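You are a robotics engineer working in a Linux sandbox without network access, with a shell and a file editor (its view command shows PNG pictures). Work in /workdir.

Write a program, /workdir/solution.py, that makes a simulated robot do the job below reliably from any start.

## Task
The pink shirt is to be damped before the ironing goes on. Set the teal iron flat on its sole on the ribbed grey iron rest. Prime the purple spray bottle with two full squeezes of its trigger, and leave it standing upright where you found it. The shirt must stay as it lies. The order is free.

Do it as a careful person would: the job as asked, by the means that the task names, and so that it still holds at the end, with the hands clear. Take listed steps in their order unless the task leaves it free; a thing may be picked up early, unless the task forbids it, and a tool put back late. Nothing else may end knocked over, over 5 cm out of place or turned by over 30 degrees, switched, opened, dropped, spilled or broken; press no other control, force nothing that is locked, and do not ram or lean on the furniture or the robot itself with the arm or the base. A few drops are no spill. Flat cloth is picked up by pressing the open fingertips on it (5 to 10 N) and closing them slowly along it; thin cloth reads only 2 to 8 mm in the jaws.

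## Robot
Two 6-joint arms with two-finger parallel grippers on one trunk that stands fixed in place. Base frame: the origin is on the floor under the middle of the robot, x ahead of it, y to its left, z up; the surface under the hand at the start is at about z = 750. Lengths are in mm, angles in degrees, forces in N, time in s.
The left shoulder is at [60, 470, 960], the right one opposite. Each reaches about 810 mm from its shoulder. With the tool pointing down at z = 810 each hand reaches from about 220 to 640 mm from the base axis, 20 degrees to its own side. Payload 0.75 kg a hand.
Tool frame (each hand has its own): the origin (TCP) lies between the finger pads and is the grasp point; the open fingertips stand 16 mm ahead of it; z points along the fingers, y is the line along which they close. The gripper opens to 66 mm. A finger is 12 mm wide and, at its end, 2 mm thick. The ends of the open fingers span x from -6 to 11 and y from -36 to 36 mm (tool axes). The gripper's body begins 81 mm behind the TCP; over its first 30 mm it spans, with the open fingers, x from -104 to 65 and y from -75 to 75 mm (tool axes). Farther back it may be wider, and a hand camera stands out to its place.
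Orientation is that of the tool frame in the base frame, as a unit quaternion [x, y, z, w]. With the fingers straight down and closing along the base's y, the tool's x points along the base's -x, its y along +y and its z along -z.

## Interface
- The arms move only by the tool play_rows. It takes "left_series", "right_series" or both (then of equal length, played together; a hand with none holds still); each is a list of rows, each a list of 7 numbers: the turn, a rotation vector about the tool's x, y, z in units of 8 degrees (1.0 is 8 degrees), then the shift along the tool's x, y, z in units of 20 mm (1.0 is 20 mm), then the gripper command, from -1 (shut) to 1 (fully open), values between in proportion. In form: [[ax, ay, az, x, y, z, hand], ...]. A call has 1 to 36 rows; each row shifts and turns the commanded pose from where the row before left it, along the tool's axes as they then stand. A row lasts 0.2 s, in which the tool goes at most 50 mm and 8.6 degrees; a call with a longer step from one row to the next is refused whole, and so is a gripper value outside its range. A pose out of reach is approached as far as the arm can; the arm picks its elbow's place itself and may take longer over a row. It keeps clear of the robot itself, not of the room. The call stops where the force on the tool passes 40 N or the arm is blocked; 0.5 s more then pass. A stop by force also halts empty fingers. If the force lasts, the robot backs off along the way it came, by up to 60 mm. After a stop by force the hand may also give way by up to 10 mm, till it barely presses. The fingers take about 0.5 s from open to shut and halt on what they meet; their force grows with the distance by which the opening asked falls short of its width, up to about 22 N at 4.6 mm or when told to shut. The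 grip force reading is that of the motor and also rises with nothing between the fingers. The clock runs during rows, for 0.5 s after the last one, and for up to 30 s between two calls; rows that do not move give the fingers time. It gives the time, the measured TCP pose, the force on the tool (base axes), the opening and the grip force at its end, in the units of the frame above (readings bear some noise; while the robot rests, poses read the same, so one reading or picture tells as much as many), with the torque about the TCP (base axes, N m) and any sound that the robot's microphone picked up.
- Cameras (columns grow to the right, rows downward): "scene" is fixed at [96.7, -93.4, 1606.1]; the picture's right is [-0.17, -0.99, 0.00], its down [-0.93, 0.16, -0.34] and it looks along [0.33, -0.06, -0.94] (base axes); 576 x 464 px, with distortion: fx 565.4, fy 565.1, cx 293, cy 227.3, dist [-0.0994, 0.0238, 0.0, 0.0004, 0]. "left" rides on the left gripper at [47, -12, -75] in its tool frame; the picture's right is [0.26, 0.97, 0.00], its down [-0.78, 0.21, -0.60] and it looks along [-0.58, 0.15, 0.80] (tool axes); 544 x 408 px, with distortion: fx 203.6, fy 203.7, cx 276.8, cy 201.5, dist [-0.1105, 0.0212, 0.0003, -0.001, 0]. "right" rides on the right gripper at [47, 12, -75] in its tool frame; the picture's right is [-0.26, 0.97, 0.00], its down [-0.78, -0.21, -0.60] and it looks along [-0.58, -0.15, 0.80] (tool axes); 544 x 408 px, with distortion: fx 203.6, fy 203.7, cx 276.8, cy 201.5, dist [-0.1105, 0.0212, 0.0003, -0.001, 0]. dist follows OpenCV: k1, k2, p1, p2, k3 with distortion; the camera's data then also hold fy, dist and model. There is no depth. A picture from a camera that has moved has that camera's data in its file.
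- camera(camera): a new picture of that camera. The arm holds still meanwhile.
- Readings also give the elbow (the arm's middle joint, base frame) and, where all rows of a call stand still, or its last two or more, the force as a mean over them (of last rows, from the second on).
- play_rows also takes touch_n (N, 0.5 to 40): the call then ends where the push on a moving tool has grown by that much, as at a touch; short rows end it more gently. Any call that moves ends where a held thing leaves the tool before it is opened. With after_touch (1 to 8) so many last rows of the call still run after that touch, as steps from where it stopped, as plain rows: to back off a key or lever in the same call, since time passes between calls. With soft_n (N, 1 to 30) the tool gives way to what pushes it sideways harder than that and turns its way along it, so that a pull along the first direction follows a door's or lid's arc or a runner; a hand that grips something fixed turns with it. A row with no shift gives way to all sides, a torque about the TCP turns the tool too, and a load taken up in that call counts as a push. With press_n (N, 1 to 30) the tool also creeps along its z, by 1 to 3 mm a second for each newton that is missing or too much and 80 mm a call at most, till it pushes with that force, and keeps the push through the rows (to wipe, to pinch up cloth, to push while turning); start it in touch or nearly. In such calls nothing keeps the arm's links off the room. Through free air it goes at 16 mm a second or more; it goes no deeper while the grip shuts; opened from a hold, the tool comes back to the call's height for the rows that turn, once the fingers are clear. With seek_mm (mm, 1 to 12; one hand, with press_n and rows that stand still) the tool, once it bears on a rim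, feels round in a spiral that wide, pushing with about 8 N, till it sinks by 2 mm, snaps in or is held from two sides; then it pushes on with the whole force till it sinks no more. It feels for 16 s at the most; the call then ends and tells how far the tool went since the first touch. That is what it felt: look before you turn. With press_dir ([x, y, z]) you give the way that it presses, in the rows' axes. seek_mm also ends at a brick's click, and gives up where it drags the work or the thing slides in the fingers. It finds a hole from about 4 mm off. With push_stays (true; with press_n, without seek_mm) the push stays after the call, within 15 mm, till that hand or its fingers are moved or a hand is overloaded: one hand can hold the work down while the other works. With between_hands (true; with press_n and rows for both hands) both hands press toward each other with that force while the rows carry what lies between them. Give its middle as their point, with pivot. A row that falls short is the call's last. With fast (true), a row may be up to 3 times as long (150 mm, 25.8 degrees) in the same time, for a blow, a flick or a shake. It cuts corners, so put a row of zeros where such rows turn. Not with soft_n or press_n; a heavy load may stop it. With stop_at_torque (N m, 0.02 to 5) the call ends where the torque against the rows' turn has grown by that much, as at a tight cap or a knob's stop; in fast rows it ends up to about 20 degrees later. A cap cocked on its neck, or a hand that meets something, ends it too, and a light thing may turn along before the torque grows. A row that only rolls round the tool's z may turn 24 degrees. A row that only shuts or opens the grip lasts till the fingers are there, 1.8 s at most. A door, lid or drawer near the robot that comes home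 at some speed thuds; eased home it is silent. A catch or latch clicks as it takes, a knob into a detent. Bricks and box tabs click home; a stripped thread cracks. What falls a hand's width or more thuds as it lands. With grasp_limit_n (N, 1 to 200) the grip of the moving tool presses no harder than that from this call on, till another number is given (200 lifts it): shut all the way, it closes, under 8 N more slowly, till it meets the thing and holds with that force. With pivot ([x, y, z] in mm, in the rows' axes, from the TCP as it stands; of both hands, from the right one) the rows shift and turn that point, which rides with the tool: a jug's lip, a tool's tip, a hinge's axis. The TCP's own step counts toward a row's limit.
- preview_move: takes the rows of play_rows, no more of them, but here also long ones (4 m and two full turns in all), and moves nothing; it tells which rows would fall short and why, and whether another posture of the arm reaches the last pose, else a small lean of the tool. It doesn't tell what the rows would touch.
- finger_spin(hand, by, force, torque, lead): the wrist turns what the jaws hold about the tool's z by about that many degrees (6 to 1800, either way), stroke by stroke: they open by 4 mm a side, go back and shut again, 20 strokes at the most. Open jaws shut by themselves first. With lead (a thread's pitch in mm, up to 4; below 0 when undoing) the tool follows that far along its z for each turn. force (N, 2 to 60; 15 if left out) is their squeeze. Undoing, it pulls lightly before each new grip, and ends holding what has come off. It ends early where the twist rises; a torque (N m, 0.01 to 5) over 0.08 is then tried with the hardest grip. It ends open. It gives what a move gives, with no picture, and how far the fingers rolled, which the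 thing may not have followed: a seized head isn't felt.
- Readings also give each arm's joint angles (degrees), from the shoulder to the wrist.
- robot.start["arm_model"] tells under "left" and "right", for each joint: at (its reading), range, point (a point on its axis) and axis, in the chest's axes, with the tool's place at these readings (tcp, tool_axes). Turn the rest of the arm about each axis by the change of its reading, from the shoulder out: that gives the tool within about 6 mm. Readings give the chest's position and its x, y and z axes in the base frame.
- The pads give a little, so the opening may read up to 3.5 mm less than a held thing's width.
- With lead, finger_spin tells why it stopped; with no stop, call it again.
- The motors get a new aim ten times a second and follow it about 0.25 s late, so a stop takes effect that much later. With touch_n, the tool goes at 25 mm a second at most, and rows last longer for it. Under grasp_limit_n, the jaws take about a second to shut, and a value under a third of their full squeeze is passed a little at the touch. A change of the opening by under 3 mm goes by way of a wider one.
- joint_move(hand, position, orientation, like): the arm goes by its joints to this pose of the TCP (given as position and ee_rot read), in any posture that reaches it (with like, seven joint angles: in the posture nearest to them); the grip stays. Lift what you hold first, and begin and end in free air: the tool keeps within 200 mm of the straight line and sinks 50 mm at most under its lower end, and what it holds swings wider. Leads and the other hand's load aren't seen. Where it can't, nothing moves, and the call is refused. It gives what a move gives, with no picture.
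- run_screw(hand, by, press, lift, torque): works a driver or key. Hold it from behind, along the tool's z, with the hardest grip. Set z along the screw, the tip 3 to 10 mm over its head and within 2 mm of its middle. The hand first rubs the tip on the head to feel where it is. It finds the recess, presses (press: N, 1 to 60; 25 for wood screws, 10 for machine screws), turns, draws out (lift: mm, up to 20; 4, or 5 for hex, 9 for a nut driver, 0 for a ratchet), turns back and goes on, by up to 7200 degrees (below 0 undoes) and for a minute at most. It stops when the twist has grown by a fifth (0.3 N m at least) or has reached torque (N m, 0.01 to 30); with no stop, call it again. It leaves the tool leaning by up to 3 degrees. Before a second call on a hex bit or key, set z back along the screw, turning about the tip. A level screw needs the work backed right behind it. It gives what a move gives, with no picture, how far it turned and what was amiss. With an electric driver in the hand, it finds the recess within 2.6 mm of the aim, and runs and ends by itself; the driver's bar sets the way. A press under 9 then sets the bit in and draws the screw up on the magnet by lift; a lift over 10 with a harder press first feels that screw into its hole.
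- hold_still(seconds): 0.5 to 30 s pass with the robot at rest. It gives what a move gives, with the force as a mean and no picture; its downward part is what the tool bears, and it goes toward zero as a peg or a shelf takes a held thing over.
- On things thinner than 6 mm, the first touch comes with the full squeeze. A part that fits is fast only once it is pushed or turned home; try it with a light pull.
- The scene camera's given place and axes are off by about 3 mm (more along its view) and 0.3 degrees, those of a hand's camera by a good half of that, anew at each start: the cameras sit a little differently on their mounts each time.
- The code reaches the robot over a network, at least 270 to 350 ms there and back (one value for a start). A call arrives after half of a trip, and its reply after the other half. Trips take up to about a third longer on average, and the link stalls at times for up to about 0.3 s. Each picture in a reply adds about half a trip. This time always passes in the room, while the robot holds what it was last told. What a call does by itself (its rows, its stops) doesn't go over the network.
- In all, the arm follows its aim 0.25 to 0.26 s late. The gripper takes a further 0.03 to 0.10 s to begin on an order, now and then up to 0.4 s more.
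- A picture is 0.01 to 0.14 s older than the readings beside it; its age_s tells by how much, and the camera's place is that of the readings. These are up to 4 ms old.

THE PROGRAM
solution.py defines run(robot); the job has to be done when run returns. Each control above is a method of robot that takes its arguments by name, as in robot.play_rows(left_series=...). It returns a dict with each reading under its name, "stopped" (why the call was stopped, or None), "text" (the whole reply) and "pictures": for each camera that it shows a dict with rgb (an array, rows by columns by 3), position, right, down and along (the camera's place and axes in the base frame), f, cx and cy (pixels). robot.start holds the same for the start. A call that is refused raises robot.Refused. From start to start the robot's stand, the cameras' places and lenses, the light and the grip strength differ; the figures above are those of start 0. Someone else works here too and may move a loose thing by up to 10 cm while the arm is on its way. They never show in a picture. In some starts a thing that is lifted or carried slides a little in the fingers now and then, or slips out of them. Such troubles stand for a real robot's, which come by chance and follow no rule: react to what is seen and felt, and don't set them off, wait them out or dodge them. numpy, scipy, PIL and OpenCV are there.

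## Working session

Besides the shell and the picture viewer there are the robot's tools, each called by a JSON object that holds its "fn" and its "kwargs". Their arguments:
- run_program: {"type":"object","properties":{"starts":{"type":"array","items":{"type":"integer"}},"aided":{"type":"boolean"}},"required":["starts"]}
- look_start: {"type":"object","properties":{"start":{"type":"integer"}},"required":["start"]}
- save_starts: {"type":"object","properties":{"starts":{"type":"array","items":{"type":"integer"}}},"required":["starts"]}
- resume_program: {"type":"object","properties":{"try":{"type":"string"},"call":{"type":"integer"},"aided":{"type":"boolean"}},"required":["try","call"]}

Start 0 reads:
time: 0.0
left_position: [286.4, 47.9, 1047.0]
left_ee_rot: [0.0, 1.0, 0.006, -0.004]
left_contact_force: [-0.3, 1.0, -1.2]
left_moment: [-0.03, 0.01, 0.0]
left_width: 66.1
left_grasp_force: 0.1
left_joint angles: [61.8, 25.9, 0.0, 55.8, 0.0, 99.0, 61.8]
left_elbow: [147.3, 305.9, 1200.5]
right_position: [348.3, -320.9, 1067.4]
right_ee_rot: [-0.001, 1.0, -0.003, -0.005]
right_contact_force: [-0.5, 0.9, 0.4]
right_moment: [-0.01, 0.01, -0.04]
right_width: 66.1
right_grasp_force: 0.2
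right_joint angles: [27.3, -6.2, 0.0, 95.7, 0.1, 91.1, 27.2]
right_elbow: [83.4, -457.0, 1265.2]
chest position: [-0.1, 0.1, 960.2]
chest axes: [[1.0, -0.0002, 0.0], [0.0002, 1.0, 0.0], [0.0, 0.0, 1.0]]
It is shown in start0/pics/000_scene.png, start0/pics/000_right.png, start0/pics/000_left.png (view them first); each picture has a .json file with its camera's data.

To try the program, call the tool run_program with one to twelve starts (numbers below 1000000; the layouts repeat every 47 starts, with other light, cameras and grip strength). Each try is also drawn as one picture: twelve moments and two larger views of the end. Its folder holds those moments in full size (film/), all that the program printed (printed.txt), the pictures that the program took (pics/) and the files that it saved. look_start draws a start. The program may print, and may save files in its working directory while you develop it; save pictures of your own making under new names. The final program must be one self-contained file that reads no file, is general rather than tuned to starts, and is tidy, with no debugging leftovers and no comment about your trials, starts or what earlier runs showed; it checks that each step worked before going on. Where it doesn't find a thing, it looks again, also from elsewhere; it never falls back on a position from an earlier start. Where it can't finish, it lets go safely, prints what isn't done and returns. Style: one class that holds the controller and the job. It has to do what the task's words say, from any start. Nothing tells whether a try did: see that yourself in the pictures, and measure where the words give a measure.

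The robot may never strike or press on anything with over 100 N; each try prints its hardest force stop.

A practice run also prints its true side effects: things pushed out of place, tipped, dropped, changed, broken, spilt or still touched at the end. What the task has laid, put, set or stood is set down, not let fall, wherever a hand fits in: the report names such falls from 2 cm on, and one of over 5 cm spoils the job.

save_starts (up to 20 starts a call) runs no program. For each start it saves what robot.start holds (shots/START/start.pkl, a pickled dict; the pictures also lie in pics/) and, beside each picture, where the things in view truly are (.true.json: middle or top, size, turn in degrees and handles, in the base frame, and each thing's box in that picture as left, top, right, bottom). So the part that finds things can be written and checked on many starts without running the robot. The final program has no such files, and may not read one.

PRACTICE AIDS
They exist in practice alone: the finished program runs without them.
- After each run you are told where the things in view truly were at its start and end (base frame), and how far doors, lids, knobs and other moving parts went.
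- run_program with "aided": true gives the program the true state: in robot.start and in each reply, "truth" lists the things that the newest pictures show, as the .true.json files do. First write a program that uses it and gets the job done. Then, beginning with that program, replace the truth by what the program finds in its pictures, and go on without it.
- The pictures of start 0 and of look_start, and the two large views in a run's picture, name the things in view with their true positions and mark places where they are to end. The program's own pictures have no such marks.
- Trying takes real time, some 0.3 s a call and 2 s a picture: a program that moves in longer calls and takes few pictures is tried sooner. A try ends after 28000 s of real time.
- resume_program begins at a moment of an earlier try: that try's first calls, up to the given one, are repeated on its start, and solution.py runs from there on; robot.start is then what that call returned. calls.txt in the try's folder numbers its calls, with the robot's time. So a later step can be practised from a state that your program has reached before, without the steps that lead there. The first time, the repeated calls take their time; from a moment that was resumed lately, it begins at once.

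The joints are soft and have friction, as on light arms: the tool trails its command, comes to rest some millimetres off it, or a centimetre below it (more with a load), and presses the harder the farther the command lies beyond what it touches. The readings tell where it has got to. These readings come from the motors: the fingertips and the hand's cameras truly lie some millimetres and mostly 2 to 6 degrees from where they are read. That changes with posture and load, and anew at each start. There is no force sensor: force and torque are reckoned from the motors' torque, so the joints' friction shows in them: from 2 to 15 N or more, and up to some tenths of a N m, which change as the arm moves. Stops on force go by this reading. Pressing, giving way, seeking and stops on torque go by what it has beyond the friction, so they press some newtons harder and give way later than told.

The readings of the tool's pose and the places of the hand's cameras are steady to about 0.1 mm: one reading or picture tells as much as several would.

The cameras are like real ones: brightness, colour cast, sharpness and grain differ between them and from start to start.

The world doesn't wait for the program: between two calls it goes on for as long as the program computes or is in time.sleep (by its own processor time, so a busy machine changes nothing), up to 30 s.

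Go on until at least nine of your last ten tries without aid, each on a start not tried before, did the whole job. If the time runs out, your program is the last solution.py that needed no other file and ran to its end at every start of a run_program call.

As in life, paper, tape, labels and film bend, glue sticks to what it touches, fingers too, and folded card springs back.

```bash
cd /workdir; ls -laR . | head -50; cat start0/pics/*.json; nproc; free -g; python3 -c "import cv2, scipy, numpy; print(cv2.__version__, scipy.__version__, numpy.__version__)"; pip list 2>/dev/null
```

```text
.:
total 16
drwxr-xr-x  4 agent agent 4096 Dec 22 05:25 .
drwxr-xr-x 22 root  root  4096 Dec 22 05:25 ..
drwxr-xr-x  2 agent agent 4096 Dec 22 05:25 pics
drwxr-xr-x  3 agent agent 4096 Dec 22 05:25 start0

./pics:
total 8
drwxr-xr-x 2 agent agent 4096 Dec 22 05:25 .
drwxr-xr-x 4 agent agent 4096 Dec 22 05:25 ..

./start0:
total 12
drwxr-xr-x 3 agent agent 4096 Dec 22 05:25 .
drwxr-xr-x 4 agent agent 4096 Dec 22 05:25 ..
drwxr-xr-x 2 agent agent 4096 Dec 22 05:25 pics

./start0/pics:
total 948
drwxr-xr-x 2 agent agent   4096 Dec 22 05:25 .
drwxr-xr-x 3 agent agent   4096 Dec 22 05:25 ..
-rw-r--r-- 1 agent agent    271 Jan  1  1970 000_left.json
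-rw-r--r-- 1 agent agent 302703 Jan  1  1970 000_left.png
-rw-r--r-- 1 agent agent    277 Jan  1  1970 000_right.json
-rw-r--r-- 1 agent agent 295453 Jan  1  1970 000_right.png
-rw-r--r-- 1 agent agent    270 Jan  1  1970 000_scene.json
-rw-r--r-- 1 agent agent 345370 Jan  1  1970 000_scene.png
{"position": [238.6, 33.6, 1121.7], "right": [-0.2554, 0.9668, 0.0128], "down": [0.7793, 0.198, 0.5946], "along": [0.5723, 0.1618, -0.804], "f": 203.6, "cx": 276.8, "cy": 201.5, "fy": 203.7, "dist": [-0.1105, 0.0212, 0.0003, -0.001, 0], "model": "radial", "age_s": 0.037}{"position": [301.8, -308.7, 1143.8], "right": [0.2557, 0.9667, -0.0074], "down": [0.7818, -0.2023, 0.5897], "along": [0.5686, -0.1566, -0.8076], "f": 203.6, "cx": 276.8, "cy": 201.5, "fy": 203.7, "dist": [-0.1105, 0.0212, 0.0003, -0.001, 0], "model": "radial", "age_s": 0.037}{"position": [96.7, -93.4, 1606.1], "right": [-0.171, -0.9853, 0.0], "down": [-0.9267, 0.1609, -0.3397], "along": [0.3347, -0.0581, -0.9405], "f": 565.4, "cx": 293.0, "cy": 227.3, "fy": 565.1, "dist": [-0.0994, 0.0238, 0.0, 0.0004, 0], "model": "radial", "age_s": 0.094}2
               total        used        free      shared  buff/cache   available
Mem:               3           0           3           0           0           3
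Swap:              0           0           0
4.12.0 1.16.1 2.3.5
```

View /workdir/start0/pics/000_scene.png

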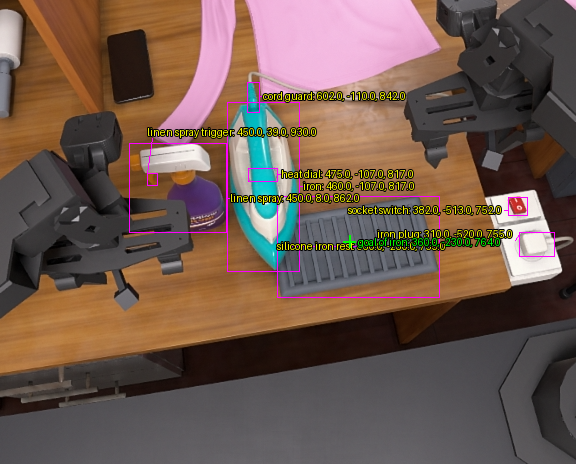

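View /workdir/start0/pics/000_right.png

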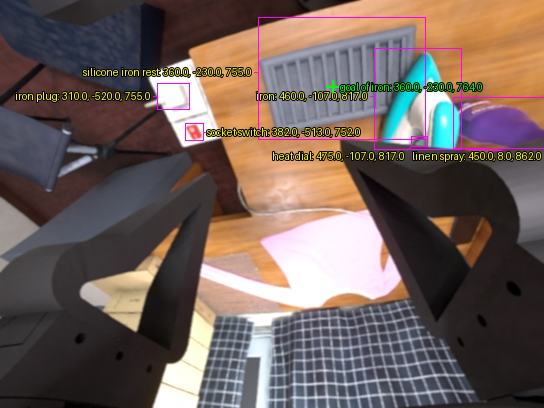

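View /workdir/start0/pics/000_left.png

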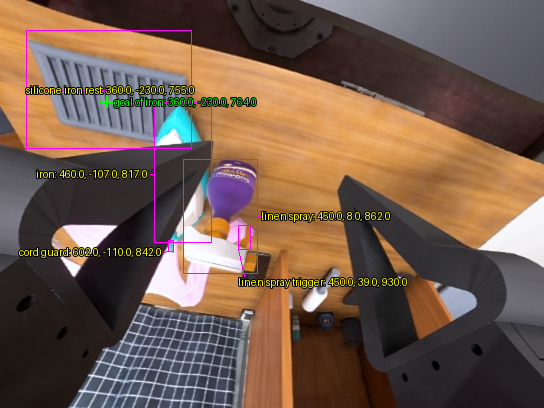

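{"fn": "save_starts", "kwargs": {"starts": [0,1,2,3,4,5,6,7,8,9,10,11,12,13,14,15,16,17,18,19]}}

```text
shots/0: start.pkl, pics/000_scene.true.json, pics/000_right.true.json, pics/000_left.true.json
shots/1: start.pkl, pics/000_scene.true.json, pics/000_right.true.json, pics/000_left.true.json
shots/2: start.pkl, pics/000_scene.true.json, pics/000_right.true.json, pics/000_left.true.json
shots/3: start.pkl, pics/000_scene.true.json, pics/000_right.true.json, pics/000_left.true.json
shots/4: start.pkl, pics/000_scene.true.json, pics/000_right.true.json, pics/000_left.true.json
shots/5: start.pkl, pics/000_scene.true.json, pics/000_right.true.json, pics/000_left.true.json
shots/6: start.pkl, pics/000_scene.true.json, pics/000_right.true.json, pics/000_left.true.json
shots/7: start.pkl, pics/000_scene.true.json, pics/000_right.true.json, pics/000_left.true.json
shots/8: start.pkl, pics/000_scene.true.json, pics/000_right.true.json, pics/000_left.true.json
shots/9: start.pkl, pics/000_scene.true.json, pics/000_right.true.json, pics/000_left.true.json
shots/10: start.pkl, pics/000_scene.true.json, pics/000_right.true.json, pics/000_left.true.json
shots/11: start.pkl, pics/000_scene.true.json, pics/000_right.true.json, pics/000_left.true.json
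shots/12: start.pkl, pics/000_scene.true.json, pics/000_right.true.json, pics/000_left.true.json
shots/13: start.pkl, pics/000_scene.true.json, pics/000_right.true.json, pics/000_left.true.json
shots/14: start.pkl, pics/000_scene.true.json, pics/000_right.true.json, pics/000_left.true.json
shots/15: start.pkl, pics/000_scene.true.json, pics/000_right.true.json, pics/000_left.true.json
shots/16: start.pkl, pics/000_scene.true.json, pics/000_right.true.json, pics/000_left.true.json
shots/17: start.pkl, pics/000_scene.true.json, pics/000_right.true.json, pics/000_left.true.json
shots/18: start.pkl, pics/000_scene.true.json, pics/000_right.true.json, pics/000_left.true.json
shots/19: start.pkl, pics/000_scene.true.json, pics/000_right.true.json, pics/000_left.true.json
```

```bash
cd /workdir; ls -R shots/0; cat shots/0/pics/000_scene.true.json; echo; python3 -c "
import pickle
d=pickle.load(open('shots/0/start.pkl','rb'))
for k,v in d.items():
    if k=='pictures':
        for c,p in v.items(): print(c,{a:(b if a!='rgb' else b.shape) for a,b in p.items()})
    else: print(k,repr(v))
"
```

```text
shots/0:
pics
start.pkl

shots/0/pics:
000_left.json
000_left.png
000_left.true.json
000_right.json
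000_right.png
000_right.true.json
000_scene.json
000_scene.png
000_scene.true.json
{"time_s": 0.0, "things": [{"name": "iron", "centre": [460.0, -107.0, 817.0], "size": [246.0, 108.0, 118.0], "yaw": 179.0, "tilt": 6, "foot_top_z": [745.0, 888.0], "handles": [[493.0, -108.0, 858.0]], "box": [227, 102, 299, 271]}, {"name": "silicone iron rest", "centre": [360.0, -230.0, 755.0], "size": [250.0, 130.0, 11.0], "yaw": -90.0, "tilt": 0, "foot_top_z": [750.0, 761.0], "box": [277, 196, 439, 297]}, {"name": "linen spray trigger", "centre": [450.0, 39.0, 930.0], "handles": [[450.0, 46.0, 925.0]], "moves": "turns", "axis": [-1.0, 0.0, 0.0], "pivot": [450.0, 35.0, 953.0], "now": -0.0, "shut_open": [0.0, 20.0], "box": [147, 173, 157, 185]}, {"name": "linen spray", "centre": [450.0, 8.0, 862.0], "size": [99.0, 52.0, 225.0], "yaw": -90.0, "tilt": 0, "foot_top_z": [750.0, 975.0], "box": [129, 143, 226, 232]}, {"name": "heat dial", "centre": [475.0, -107.0, 817.0], "handles": [[475.0, -107.0, 818.0]], "moves": "turns", "axis": [0.11, 0.0, 0.99], "pivot": [475.0, -107.0, 813.0], "now": 0.0, "shut_open": [0.0, 270.0], "box": [248, 168, 277, 181]}, {"name": "iron plug", "centre": [310.0, -520.0, 755.0], "size": [34.0, 50.0, 45.0], "yaw": 0.0, "tilt": 0, "foot_top_z": [732.0, 777.0], "box": [519, 232, 554, 256]}, {"name": "socket switch", "centre": [382.0, -513.0, 752.0], "handles": [[383.0, -513.0, 756.0]], "moves": "turns", "axis": [0.0, 1.0, 0.0], "pivot": [382.0, -513.0, 750.0], "now": 12.0, "shut_open": [-12.0, 12.0], "box": [508, 197, 527, 215]}, {"name": "cord guard", "centre": [602.0, -110.0, 842.0], "moves": "turns", "axis": [-0.03, -1.0, 0.0], "pivot": [571.0, -110.0, 849.0], "now": -10.0, "shut_open": [-10.0, 100.0], "box": [247, 82, 259, 112]}]}
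stopped None
text 'time: 0.0\nleft_position: [286.4, 47.9, 1047.0]\nleft_ee_rot: [0.0, 1.0, 0.006, -0.004]\nleft_contact_force: [-0.3, 1.0, -1.2]\nleft_moment: [-0.03, 0.01, 0.0]\nleft_width: 66.1\nleft_grasp_force: 0.1\nleft_joint angles: [61.8, 25.9, 0.0, 55.8, 0.0, 99.0, 61.8]\nleft_elbow: [147.3, 305.9, 1200.5]\nright_position: [348.3, -320.9, 1067.4]\nright_ee_rot: [-0.001, 1.0, -0.003, -0.005]\nright_contact_force: [-0.5, 0.9, 0.4]\nright_moment: [-0.01, 0.01, -0.04]\nright_width: 66.1\nright_grasp_force: 0.2\nright_joint angles: [27.3, -6.2, 0.0, 95.7, 0.1, 91.1, 27.2]\nright_elbow: [83.4, -457.0, 1265.2]\nchest position: [-0.1, 0.1, 960.2]\nchest axes: [[1.0, -0.0002, 0.0], [0.0002, 1.0, 0.0], [0.0, 0.0, 1.0]]'
time 0.0
left_position [286.4, 47.9, 1047.0]
left_ee_rot [0.0, 1.0, 0.006, -0.004]
left_contact_force [-0.3, 1.0, -1.2]
left_moment [-0.03, 0.01, 0.0]
left_width 66.1
left_grasp_force 0.1
left_joint angles [61.8, 25.9, 0.0, 55.8, 0.0, 99.0, 61.8]
left_elbow [147.3, 305.9, 1200.5]
right_position [348.3, -320.9, 1067.4]
right_ee_rot [-0.001, 1.0, -0.003, -0.005]
right_contact_force [-0.5, 0.9, 0.4]
right_moment [-0.01, 0.01, -0.04]
right_width 66.1
right_grasp_force 0.2
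right_joint angles [27.3, -6.2, 0.0, 95.7, 0.1, 91.1, 27.2]
right_elbow [83.4, -457.0, 1265.2]
chest position [-0.1, 0.1, 960.2]
chest axes [[1.0, -0.0002, 0.0], [0.0002, 1.0, 0.0], [0.0, 0.0, 1.0]]
scene {'position': array([  96.7,  -93.4, 1606.1]), 'right': array([-0.171 , -0.9853,  0.    ]), 'down': array([-0.9267,  0.1609, -0.3397]), 'along': array([ 0.3347, -0.0581, -0.9405]), 'f': 565.4, 'cx': 293.0, 'cy': 227.3, 'fy': 565.1, 'dist': array([-0.0994,  0.0238,  0.    ,  0.0004,  0.    ]), 'model': 'radial', 'age_s': 0.094, 'rgb': (464, 576, 3)}
right {'position': array([ 301.8, -308.7, 1143.8]), 'right': array([ 0.2557,  0.9667, -0.0074]), 'down': array([ 0.7818, -0.2023,  0.5897]), 'along': array([ 0.5686, -0.1566, -0.8076]), 'f': 203.6, 'cx': 276.8, 'cy': 201.5, 'fy': 203.7, 'dist': array([-0.1105,  0.0212,  0.0003, -0.001 ,  0.    ]), 'model': 'radial', 'age_s': 0.037, 'rgb': (408, 544, 3)}
left {'position': array([ 238.6,   33.6, 1121.7]), 'right': array([-0.2554,  0.9668,  0.0128]), 'down': array([0.7793, 0.198 , 0.5946]), 'along': array([ 0.5723,  0.1618, -0.804 ]), 'f': 203.6, 'cx': 276.8, 'cy': 201.5, 'fy': 203.7, 'dist': array([-0.1105,  0.0212,  0.0003, -0.001 ,  0.    ]), 'model': 'radial', 'age_s': 0.037, 'rgb': (408, 544, 3)}
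arm_model {'left': {'at': [61.78, 25.92, 0.0, 55.84, 0.03, 99.04, 61.76], 'range': [[-175.0, 175.0], [-104.0, 70.0], [0.0, 0.0], [2.0, 178.0], [-175.0, 175.0], [-105.0, 126.0], [-175.0, 175.0]], 'point': [[60.0, 470.0, -48.0], [60.0, 470.0, 0.0], [60.0, 470.0, 0.0], [147.3, 307.2, 243.8], [240.9, 132.8, 272.4], [287.7, 45.6, 286.8], [287.0, 46.9, 182.0]], 'axis': [[0.0, 0.0, -1.0], [0.8811, 0.4729, 0.0], [0.0, 0.0, 0.0], [0.8811, 0.4729, 0.0], [-0.468, 0.872, -0.1433], [0.8812, 0.4728, -0.0005], [0.0071, -0.012, 0.9999]], 'slides': [False, False, False, False, False, False, False], 'tcp': [286.4, 48.0, 87.0], 'tool_axes': [[-1.0, -0.0004, 0.0063], [-0.0003, 0.9999, 0.012], [-0.0063, 0.012, -0.9999]]}, 'right': {'at': [27.31, -6.17, 0.0, 95.73, 0.06, 91.14, 27.18], 'range': [[-175.0, 175.0], [-104.0, 70.0], [0.0, 0.0], [2.0, 178.0], [-175.0, 175.0], [-105.0, 126.0], [-175.0, 175.0]], 'point': [[60.0, -470.0, -48.1], [60.0, -470.0, 0.0], [60.0, -470.0, 0.0], [83.9, -457.6, 304.7], [261.6, -365.9, 306.2], [350.5, -320.0, 307.0], [349.3, -320.5, 202.3]], 'axis': [[0.0, 0.0, 1.0], [-0.4588, 0.8885, 0.0], [0.0, 0.0, 0.0], [-0.4588, 0.8885, 0.0], [0.8885, 0.4588, 0.0078], [-0.4588, 0.8885, 0.0011], [-0.0113, -0.0046, -0.9999]], 'slides': [False, False, False, False, False, False, False], 'tcp': [348.3, -320.9, 107.3], 'tool_axes': [[-0.9999, -0.0015, 0.0105], [-0.0016, 1.0, -0.0046], [-0.0105, -0.0046, -0.9999]]}}
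```

{"fn": "save_starts", "kwargs": {"starts": [20,21,22,23,24,25,26,27,28,29,30,31,32,33,34,35]}}

```text
shots/20: start.pkl, pics/000_scene.true.json, pics/000_right.true.json, pics/000_left.true.json
shots/21: start.pkl, pics/000_scene.true.json, pics/000_right.true.json, pics/000_left.true.json
shots/22: start.pkl, pics/000_scene.true.json, pics/000_right.true.json, pics/000_left.true.json
shots/23: start.pkl, pics/000_scene.true.json, pics/000_right.true.json, pics/000_left.true.json
shots/24: start.pkl, pics/000_scene.true.json, pics/000_right.true.json, pics/000_left.true.json
shots/25: start.pkl, pics/000_scene.true.json, pics/000_right.true.json, pics/000_left.true.json
shots/26: start.pkl, pics/000_scene.true.json, pics/000_right.true.json, pics/000_left.true.json
shots/27: start.pkl, pics/000_scene.true.json, pics/000_right.true.json, pics/000_left.true.json
shots/28: start.pkl, pics/000_scene.true.json, pics/000_right.true.json, pics/000_left.true.json
shots/29: start.pkl, pics/000_scene.true.json, pics/000_right.true.json, pics/000_left.true.json
shots/30: start.pkl, pics/000_scene.true.json, pics/000_right.true.json, pics/000_left.true.json
shots/31: start.pkl, pics/000_scene.true.json, pics/000_right.true.json, pics/000_left.true.json
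shots/32: start.pkl, pics/000_scene.true.json, pics/000_right.true.json, pics/000_left.true.json
shots/33: start.pkl, pics/000_scene.true.json, pics/000_right.true.json, pics/000_left.true.json
shots/34: start.pkl, pics/000_scene.true.json, pics/000_right.true.json, pics/000_left.true.json
shots/35: start.pkl, pics/000_scene.true.json, pics/000_right.true.json, pics/000_left.true.json
```

```bash
cd /workdir; mkdir -p dev view; cat > dev/sheet.py <<'E'
import pickle,json,cv2,numpy as np,sys
def sheet(ims,cols,scale=1.0):
    ims=[cv2.resize(i,None,fx=scale,fy=scale,interpolation=cv2.INTER_AREA if scale<1 else cv2.INTER_CUBIC) for i in ims]
    while len(ims)%cols: ims.append(np.zeros_like(ims[0]))
    return np.vstack([np.hstack(ims[i:i+cols]) for i in range(0,len(ims),cols)])
if __name__=='__main__':
    for k in range(3):
        ims=[]
        for s in range(12*k,12*k+12):
            d=pickle.load(open(f'shots/{s}/start.pkl','rb'))
            im=d['pictures']['scene']['rgb'][:,:,::-1].copy()
            cv2.putText(im,str(s),(5,30),0,1,(0,255,255),2)
            ims.append(im)
        cv2.imwrite(f'view/sheet{k}.png',sheet(ims,4,0.85))
E
python3 dev/sheet.py; python3 -c "
import json,pickle
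for s in range(36):
    T={}
    for c in ['scene','left','right']:
        for t in json.load(open(f'shots/{s}/pics/000_{c}.true.json'))['things']: T[t['name']]=t
    d=pickle.load(open(f'shots/{s}/start.pkl','rb'))
    print(s,end=' ')
    for n,t in T.items():
        if n in('iron','silicone iron rest','linen spray'): print(n[:5],[int(x) for x in t['centre']],[int(x) for x in t['size']],int(t['yaw']),t['tilt'],end=' | ')
    print([n for n in T if n not in ('iron','silicone iron rest','linen spray','linen spray trigger','heat dial','iron plug','socket switch','cord guard')])
"
```

```text
0 iron [460, -107, 817] [246, 108, 118] 179 6 | silic [360, -230, 755] [250, 130, 11] -90 0 | linen [450, 8, 862] [99, 52, 225] -90 0 | []
1 iron [560, -7, 817] [246, 108, 118] 179 6 | silic [460, -130, 755] [250, 130, 11] -90 0 | linen [550, 108, 862] [99, 52, 225] -90 0 | []
2 iron [560, -57, 817] [246, 108, 118] 179 6 | silic [460, -180, 755] [250, 130, 11] -90 0 | linen [550, 58, 862] [99, 52, 225] -90 0 | []
3 iron [460, -57, 817] [246, 108, 118] 179 6 | silic [360, -180, 755] [250, 130, 11] -90 0 | linen [450, 58, 862] [99, 52, 225] -90 0 | ['iron cord']
4 iron [510, -57, 817] [246, 108, 118] 179 6 | silic [410, -180, 755] [250, 130, 11] -90 0 | linen [500, 58, 862] [99, 52, 225] -90 0 | []
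5 iron [510, -7, 817] [246, 108, 118] 179 6 | silic [410, -130, 755] [250, 130, 11] -90 0 | linen [500, 108, 862] [99, 52, 225] -90 0 | []
6 iron [460, -107, 817] [246, 108, 118] 179 6 | silic [360, -230, 755] [250, 130, 11] -90 0 | linen [450, 8, 862] [99, 52, 225] -90 0 | []
7 iron [560, -7, 817] [246, 108, 118] 179 6 | silic [460, -130, 755] [250, 130, 11] -90 0 | linen [550, 108, 862] [99, 52, 225] -90 0 | []
8 iron [560, -57, 817] [246, 108, 118] 179 6 | silic [460, -180, 755] [250, 130, 11] -90 0 | linen [550, 58, 862] [99, 52, 225] -90 0 | ['iron cord']
9 iron [460, -57, 817] [246, 108, 118] 179 6 | silic [360, -180, 755] [250, 130, 11] -90 0 | linen [450, 58, 862] [99, 52, 225] -90 0 | ['iron cord']
10 iron [510, -57, 817] [246, 108, 118] 179 6 | silic [410, -180, 755] [250, 130, 11] -90 0 | linen [500, 58, 862] [99, 52, 225] -90 0 | []
11 iron [510, -7, 817] [246, 108, 118] 179 6 | silic [410, -130, 755] [250, 130, 11] -90 0 | linen [500, 108, 862] [99, 52, 225] -90 0 | []
12 iron [460, -107, 817] [246, 108, 118] 179 6 | silic [360, -230, 755] [250, 130, 11] -90 0 | linen [450, 8, 862] [99, 52, 225] -90 0 | []
13 iron [560, -7, 817] [246, 108, 118] 179 6 | silic [460, -130, 755] [250, 130, 11] -90 0 | linen [550, 108, 862] [99, 52, 225] -90 0 | []
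14 iron [560, -57, 817] [246, 108, 118] 179 6 | silic [460, -180, 755] [250, 130, 11] -90 0 | linen [550, 58, 862] [99, 52, 225] -90 0 | []
15 iron [460, -57, 817] [246, 108, 118] 179 6 | silic [360, -180, 755] [250, 130, 11] -90 0 | linen [450, 58, 862] [99, 52, 225] -90 0 | []
16 iron [510, -57, 817] [246, 108, 118] 179 6 | silic [410, -180, 755] [250, 130, 11] -90 0 | linen [500, 58, 862] [99, 52, 225] -90 0 | []
17 iron [510, -7, 817] [246, 108, 118] 179 6 | silic [410, -130, 755] [250, 130, 11] -90 0 | linen [500, 108, 862] [99, 52, 225] -90 0 | ['iron cord']
18 iron [460, -107, 817] [246, 108, 118] 179 6 | silic [360, -230, 755] [250, 130, 11] -90 0 | linen [450, 8, 862] [99, 52, 225] -90 0 | []
19 iron [560, -7, 817] [246, 108, 118] 179 6 | silic [460, -130, 755] [250, 130, 11] -90 0 | linen [550, 108, 862] [99, 52, 225] -90 0 | []
20 iron [560, -57, 817] [246, 108, 118] 179 6 | silic [460, -180, 755] [250, 130, 11] -90 0 | linen [550, 58, 862] [99, 52, 225] -90 0 | []
21 iron [460, -57, 817] [246, 108, 118] 179 6 | silic [360, -180, 755] [250, 130, 11] -90 0 | linen [450, 58, 862] [99, 52, 225] -90 0 | ['iron cord']
22 iron [510, -57, 817] [246, 108, 118] 179 6 | silic [410, -180, 755] [250, 130, 11] -90 0 | linen [500, 58, 862] [99, 52, 225] -90 0 | []
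23 iron [510, -7, 817] [246, 108, 118] 179 6 | silic [410, -130, 755] [250, 130, 11] -90 0 | linen [500, 108, 862] [99, 52, 225] -90 0 | []
24 iron [460, -107, 817] [246, 108, 118] 179 6 | silic [360, -230, 755] [250, 130, 11] -90 0 | linen [450, 8, 862] [99, 52, 225] -90 0 | []
25 iron [560, -7, 817] [246, 108, 118] 179 6 | silic [460, -130, 755] [250, 130, 11] -90 0 | linen [550, 108, 862] [99, 52, 225] -90 0 | []
26 iron [560, -57, 817] [246, 108, 118] 179 6 | silic [460, -180, 755] [250, 130, 11] -90 0 | linen [550, 58, 862] [99, 52, 225] -90 0 | []
27 iron [460, -57, 817] [246, 108, 118] 179 6 | silic [360, -180, 755] [250, 130, 11] -90 0 | linen [450, 58, 862] [99, 52, 225] -90 0 | ['iron cord']
28 iron [510, -57, 817] [246, 108, 118] 179 6 | silic [410, -180, 755] [250, 130, 11] -90 0 | linen [500, 58, 862] [99, 52, 225] -90 0 | ['iron cord']
29 iron [510, -7, 817] [246, 108, 118] 179 6 | silic [410, -130, 755] [250, 130, 11] -90 0 | linen [500, 108, 862] [99, 52, 225] -90 0 | []
30 iron [560, -7, 817] [246, 108, 118] 179 6 | silic [460, -130, 755] [250, 130, 11] -90 0 | linen [550, 108, 862] [99, 52, 225] -90 0 | []
31 iron [560, -57, 817] [246, 108, 118] 179 6 | silic [460, -180, 755] [250, 130, 11] -90 0 | linen [550, 58, 862] [99, 52, 225] -90 0 | []
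32 iron [460, -57, 817] [246, 108, 118] 179 6 | silic [360, -180, 755] [250, 130, 11] -90 0 | linen [450, 58, 862] [99, 52, 225] -90 0 | ['iron cord']
33 iron [510, -57, 817] [246, 108, 118] 179 6 | silic [410, -180, 755] [250, 130, 11] -90 0 | linen [500, 58, 862] [99, 52, 225] -90 0 | []
34 iron [510, -7, 817] [246, 108, 118] 179 6 | silic [410, -130, 755] [250, 130, 11] -90 0 | linen [500, 108, 862] [99, 52, 225] -90 0 | []
35 iron [560, -57, 817] [246, 108, 118] 179 6 | silic [460, -180, 755] [250, 130, 11] -90 0 | linen [550, 58, 862] [99, 52, 225] -90 0 | []
```

View /workdir/view/sheet0.png

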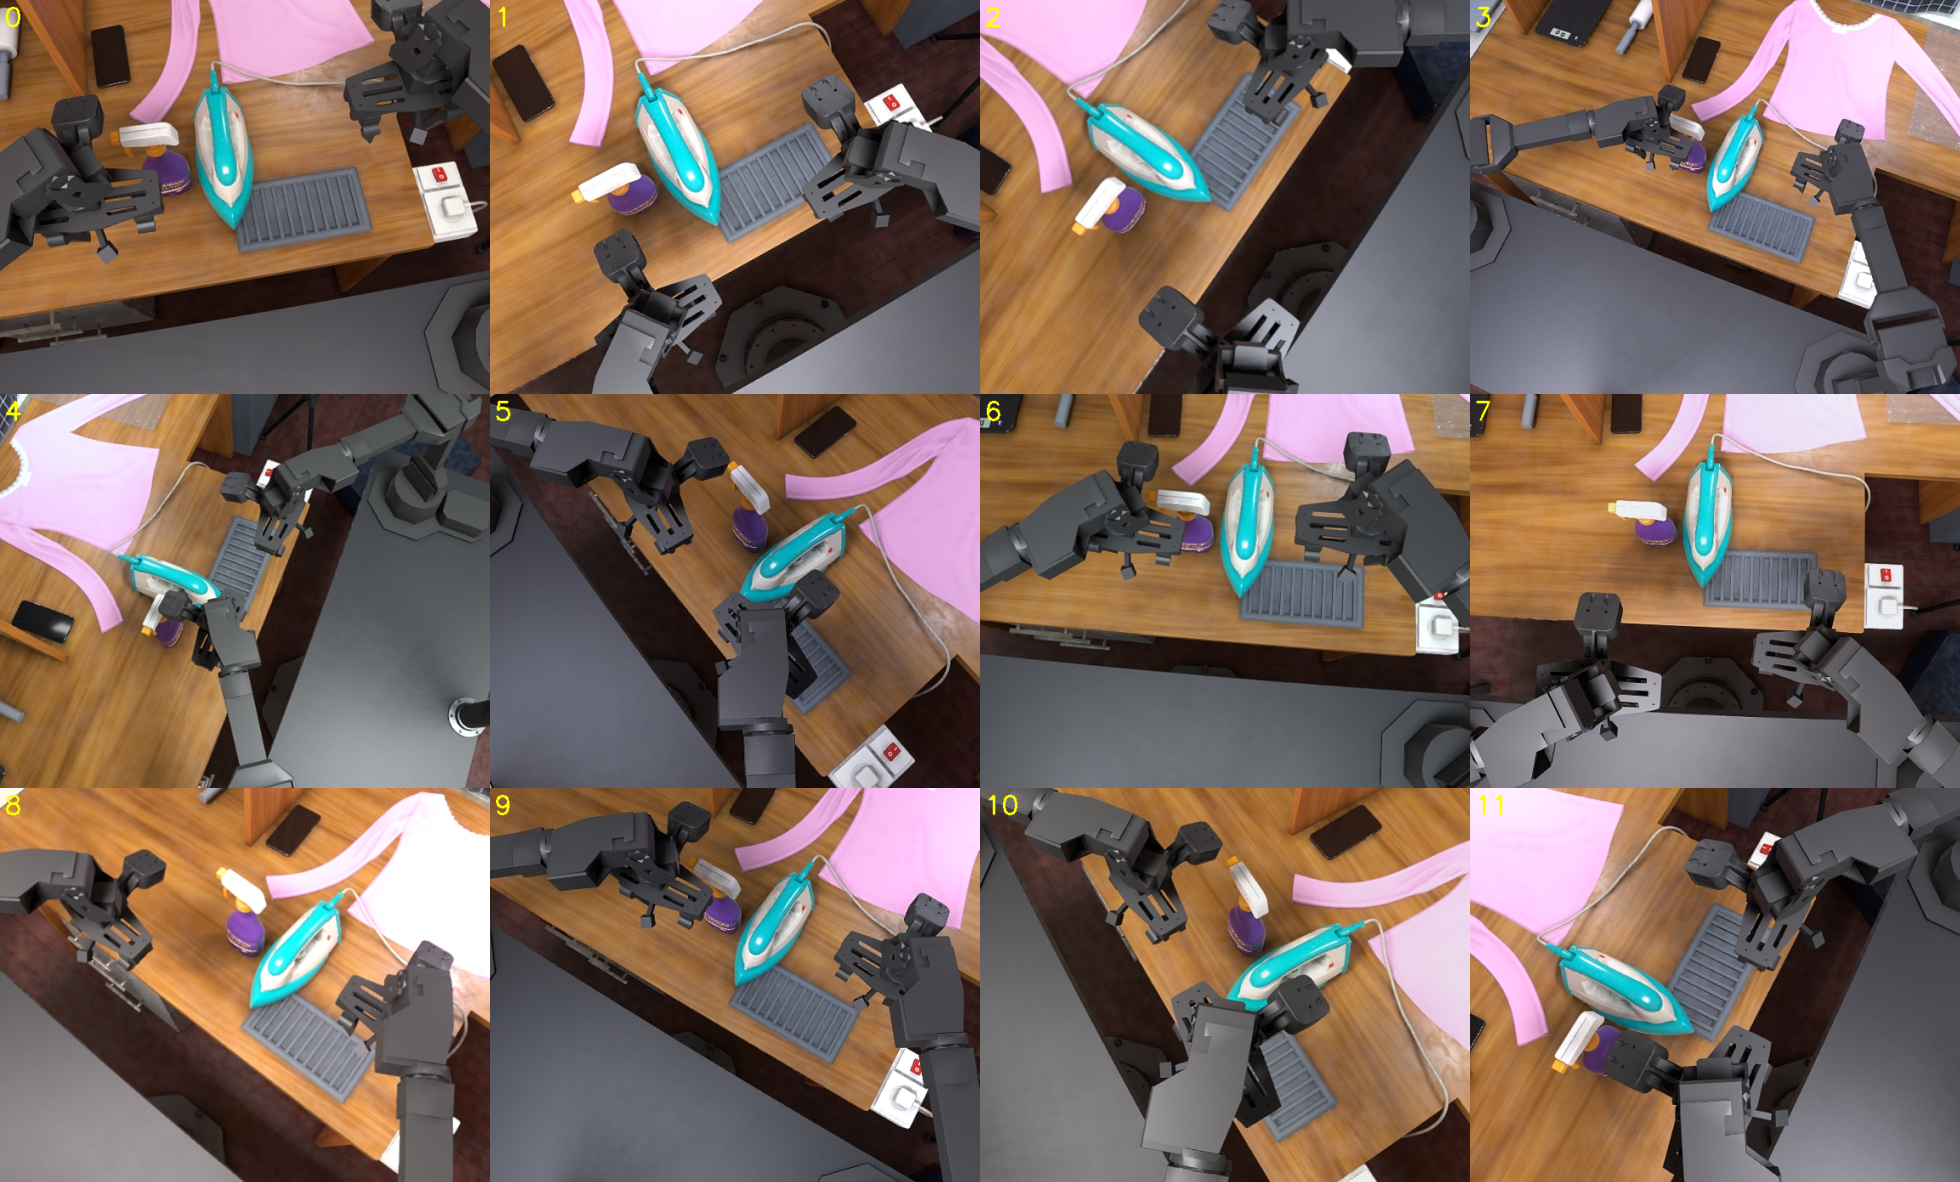

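```bash
cd /workdir; cat > dev/zoom.py <<'E'
import pickle,json,cv2,numpy as np,sys
sys.path.insert(0,'dev')
from sheet import sheet
for name,out in (('linen spray','bot'),('iron','iron')):
  ims=[]
  for s in range(36):
    d=pickle.load(open(f'shots/{s}/start.pkl','rb'))
    for c in ['scene','left','right']:
        for t in json.load(open(f'shots/{s}/pics/000_{c}.true.json'))['things']:
            if t['name']==name:
                b=t['box']; im=d['pictures'][c]['rgb'][:,:,::-1]
                sz=max(b[2]-b[0],b[3]-b[1])*1.15
                if c=='scene' and s%2==0: continue
                if sz<(110 if out=='bot' else 150): continue
                cr=cv2.getRectSubPix(im,(int(sz),int(sz)),((b[0]+b[2])/2,(b[1]+b[3])/2))
                cr=cv2.resize(cr,(320,320),interpolation=cv2.INTER_CUBIC)
                cv2.putText(cr,f'{s}{c[0]}',(5,20),0,.6,(0,255,255),2)
                ims.append(cr)
  print(len(ims))
  cv2.imwrite(f'view/z_{out}.png',sheet(ims[:24],6))
E
python3 dev/zoom.py
```

```text
Traceback (most recent call last):
  File "/workdir/dev/zoom.py", line 11, in <module>
    b=t['box']; im=d['pictures'][c]['rgb'][:,:,::-1]
      ~^^^^^^^
KeyError: 'box'
```

View /workdir/view/z_bot.png

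```text
The path /workdir/view/z_bot.png does not exist. Please provide a valid path.
```

View /workdir/view/z_iron.png

```text
The path /workdir/view/z_iron.png does not exist. Please provide a valid path.
```

```bash
cd /workdir; sed -i "s/if t\['name'\]==name:/if t['name']==name and 'box' in t:/" dev/zoom.py; python3 dev/zoom.py; grep -l "iron cord" shots/*/pics/*true.json | head -1 | xargs cat
```

```text
50
50
{"time_s": 0.0, "things": [{"name": "iron", "centre": [510.0, -7.0, 817.0], "size": [246.0, 108.0, 118.0], "yaw": 179.0, "tilt": 6, "foot_top_z": [745.0, 888.0], "handles": [[543.0, -8.0, 858.0]], "box": [189, 144, 237, 260]}, {"name": "silicone iron rest", "centre": [410.0, -130.0, 755.0], "size": [250.0, 130.0, 11.0], "yaw": -90.0, "tilt": 0, "foot_top_z": [750.0, 761.0], "box": [91, 89, 222, 157]}, {"name": "linen spray trigger", "centre": [500.0, 139.0, 930.0], "handles": [[500.0, 146.0, 925.0]], "moves": "turns", "axis": [-1.0, 0.0, 0.0], "pivot": [500.0, 135.0, 953.0], "now": -0.0, "shut_open": [0.0, 20.0], "box": [272, 250, 281, 270]}, {"name": "heat dial", "centre": [525.0, -7.0, 817.0], "handles": [[525.0, -7.0, 818.0]], "moves": "turns", "axis": [0.11, 0.0, 0.99], "pivot": [525.0, -7.0, 813.0], "now": 0.0, "shut_open": [0.0, 270.0], "box": [210, 211, 218, 223]}, {"name": "linen spray", "centre": [500.0, 108.0, 862.0], "size": [99.0, 52.0, 225.0], "yaw": -90.0, "tilt": 0, "foot_top_z": [750.0, 975.0], "box": [227, 188, 288, 290]}, {"name": "iron plug", "centre": [360.0, -420.0, 755.0], "size": [34.0, 50.0, 45.0], "yaw": 0.0, "tilt": 0, "foot_top_z": [732.0, 777.0], "box": [-2, 73, 25, 98]}, {"name": "cord guard", "centre": [652.0, -10.0, 842.0], "moves": "turns", "axis": [-0.03, -1.0, 0.0], "pivot": [621.0, -10.0, 849.0], "now": -10.0, "shut_open":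 [-10.0, 100.0], "box": [197, 256, 204, 267]}, {"name": "socket switch", "centre": [432.0, -413.0, 752.0], "handles": [[433.0, -413.0, 756.0]], "moves": "turns", "axis": [0.0, 1.0, 0.0], "pivot": [432.0, -413.0, 750.0], "now": 12.0, "shut_open": [-12.0, 12.0], "box": [21, 116, 43, 133]}, {"name": "iron cord", "centre": [546.0, -359.0, 616.0], "corners": [[717.0, -28.0, 807.0], [680.0, -11.0, 835.0], [361.0, -490.0, 742.0], [365.0, -497.0, 699.0]], "top_z": 835.0, "box": [112, 217, 203, 269]}]}
```

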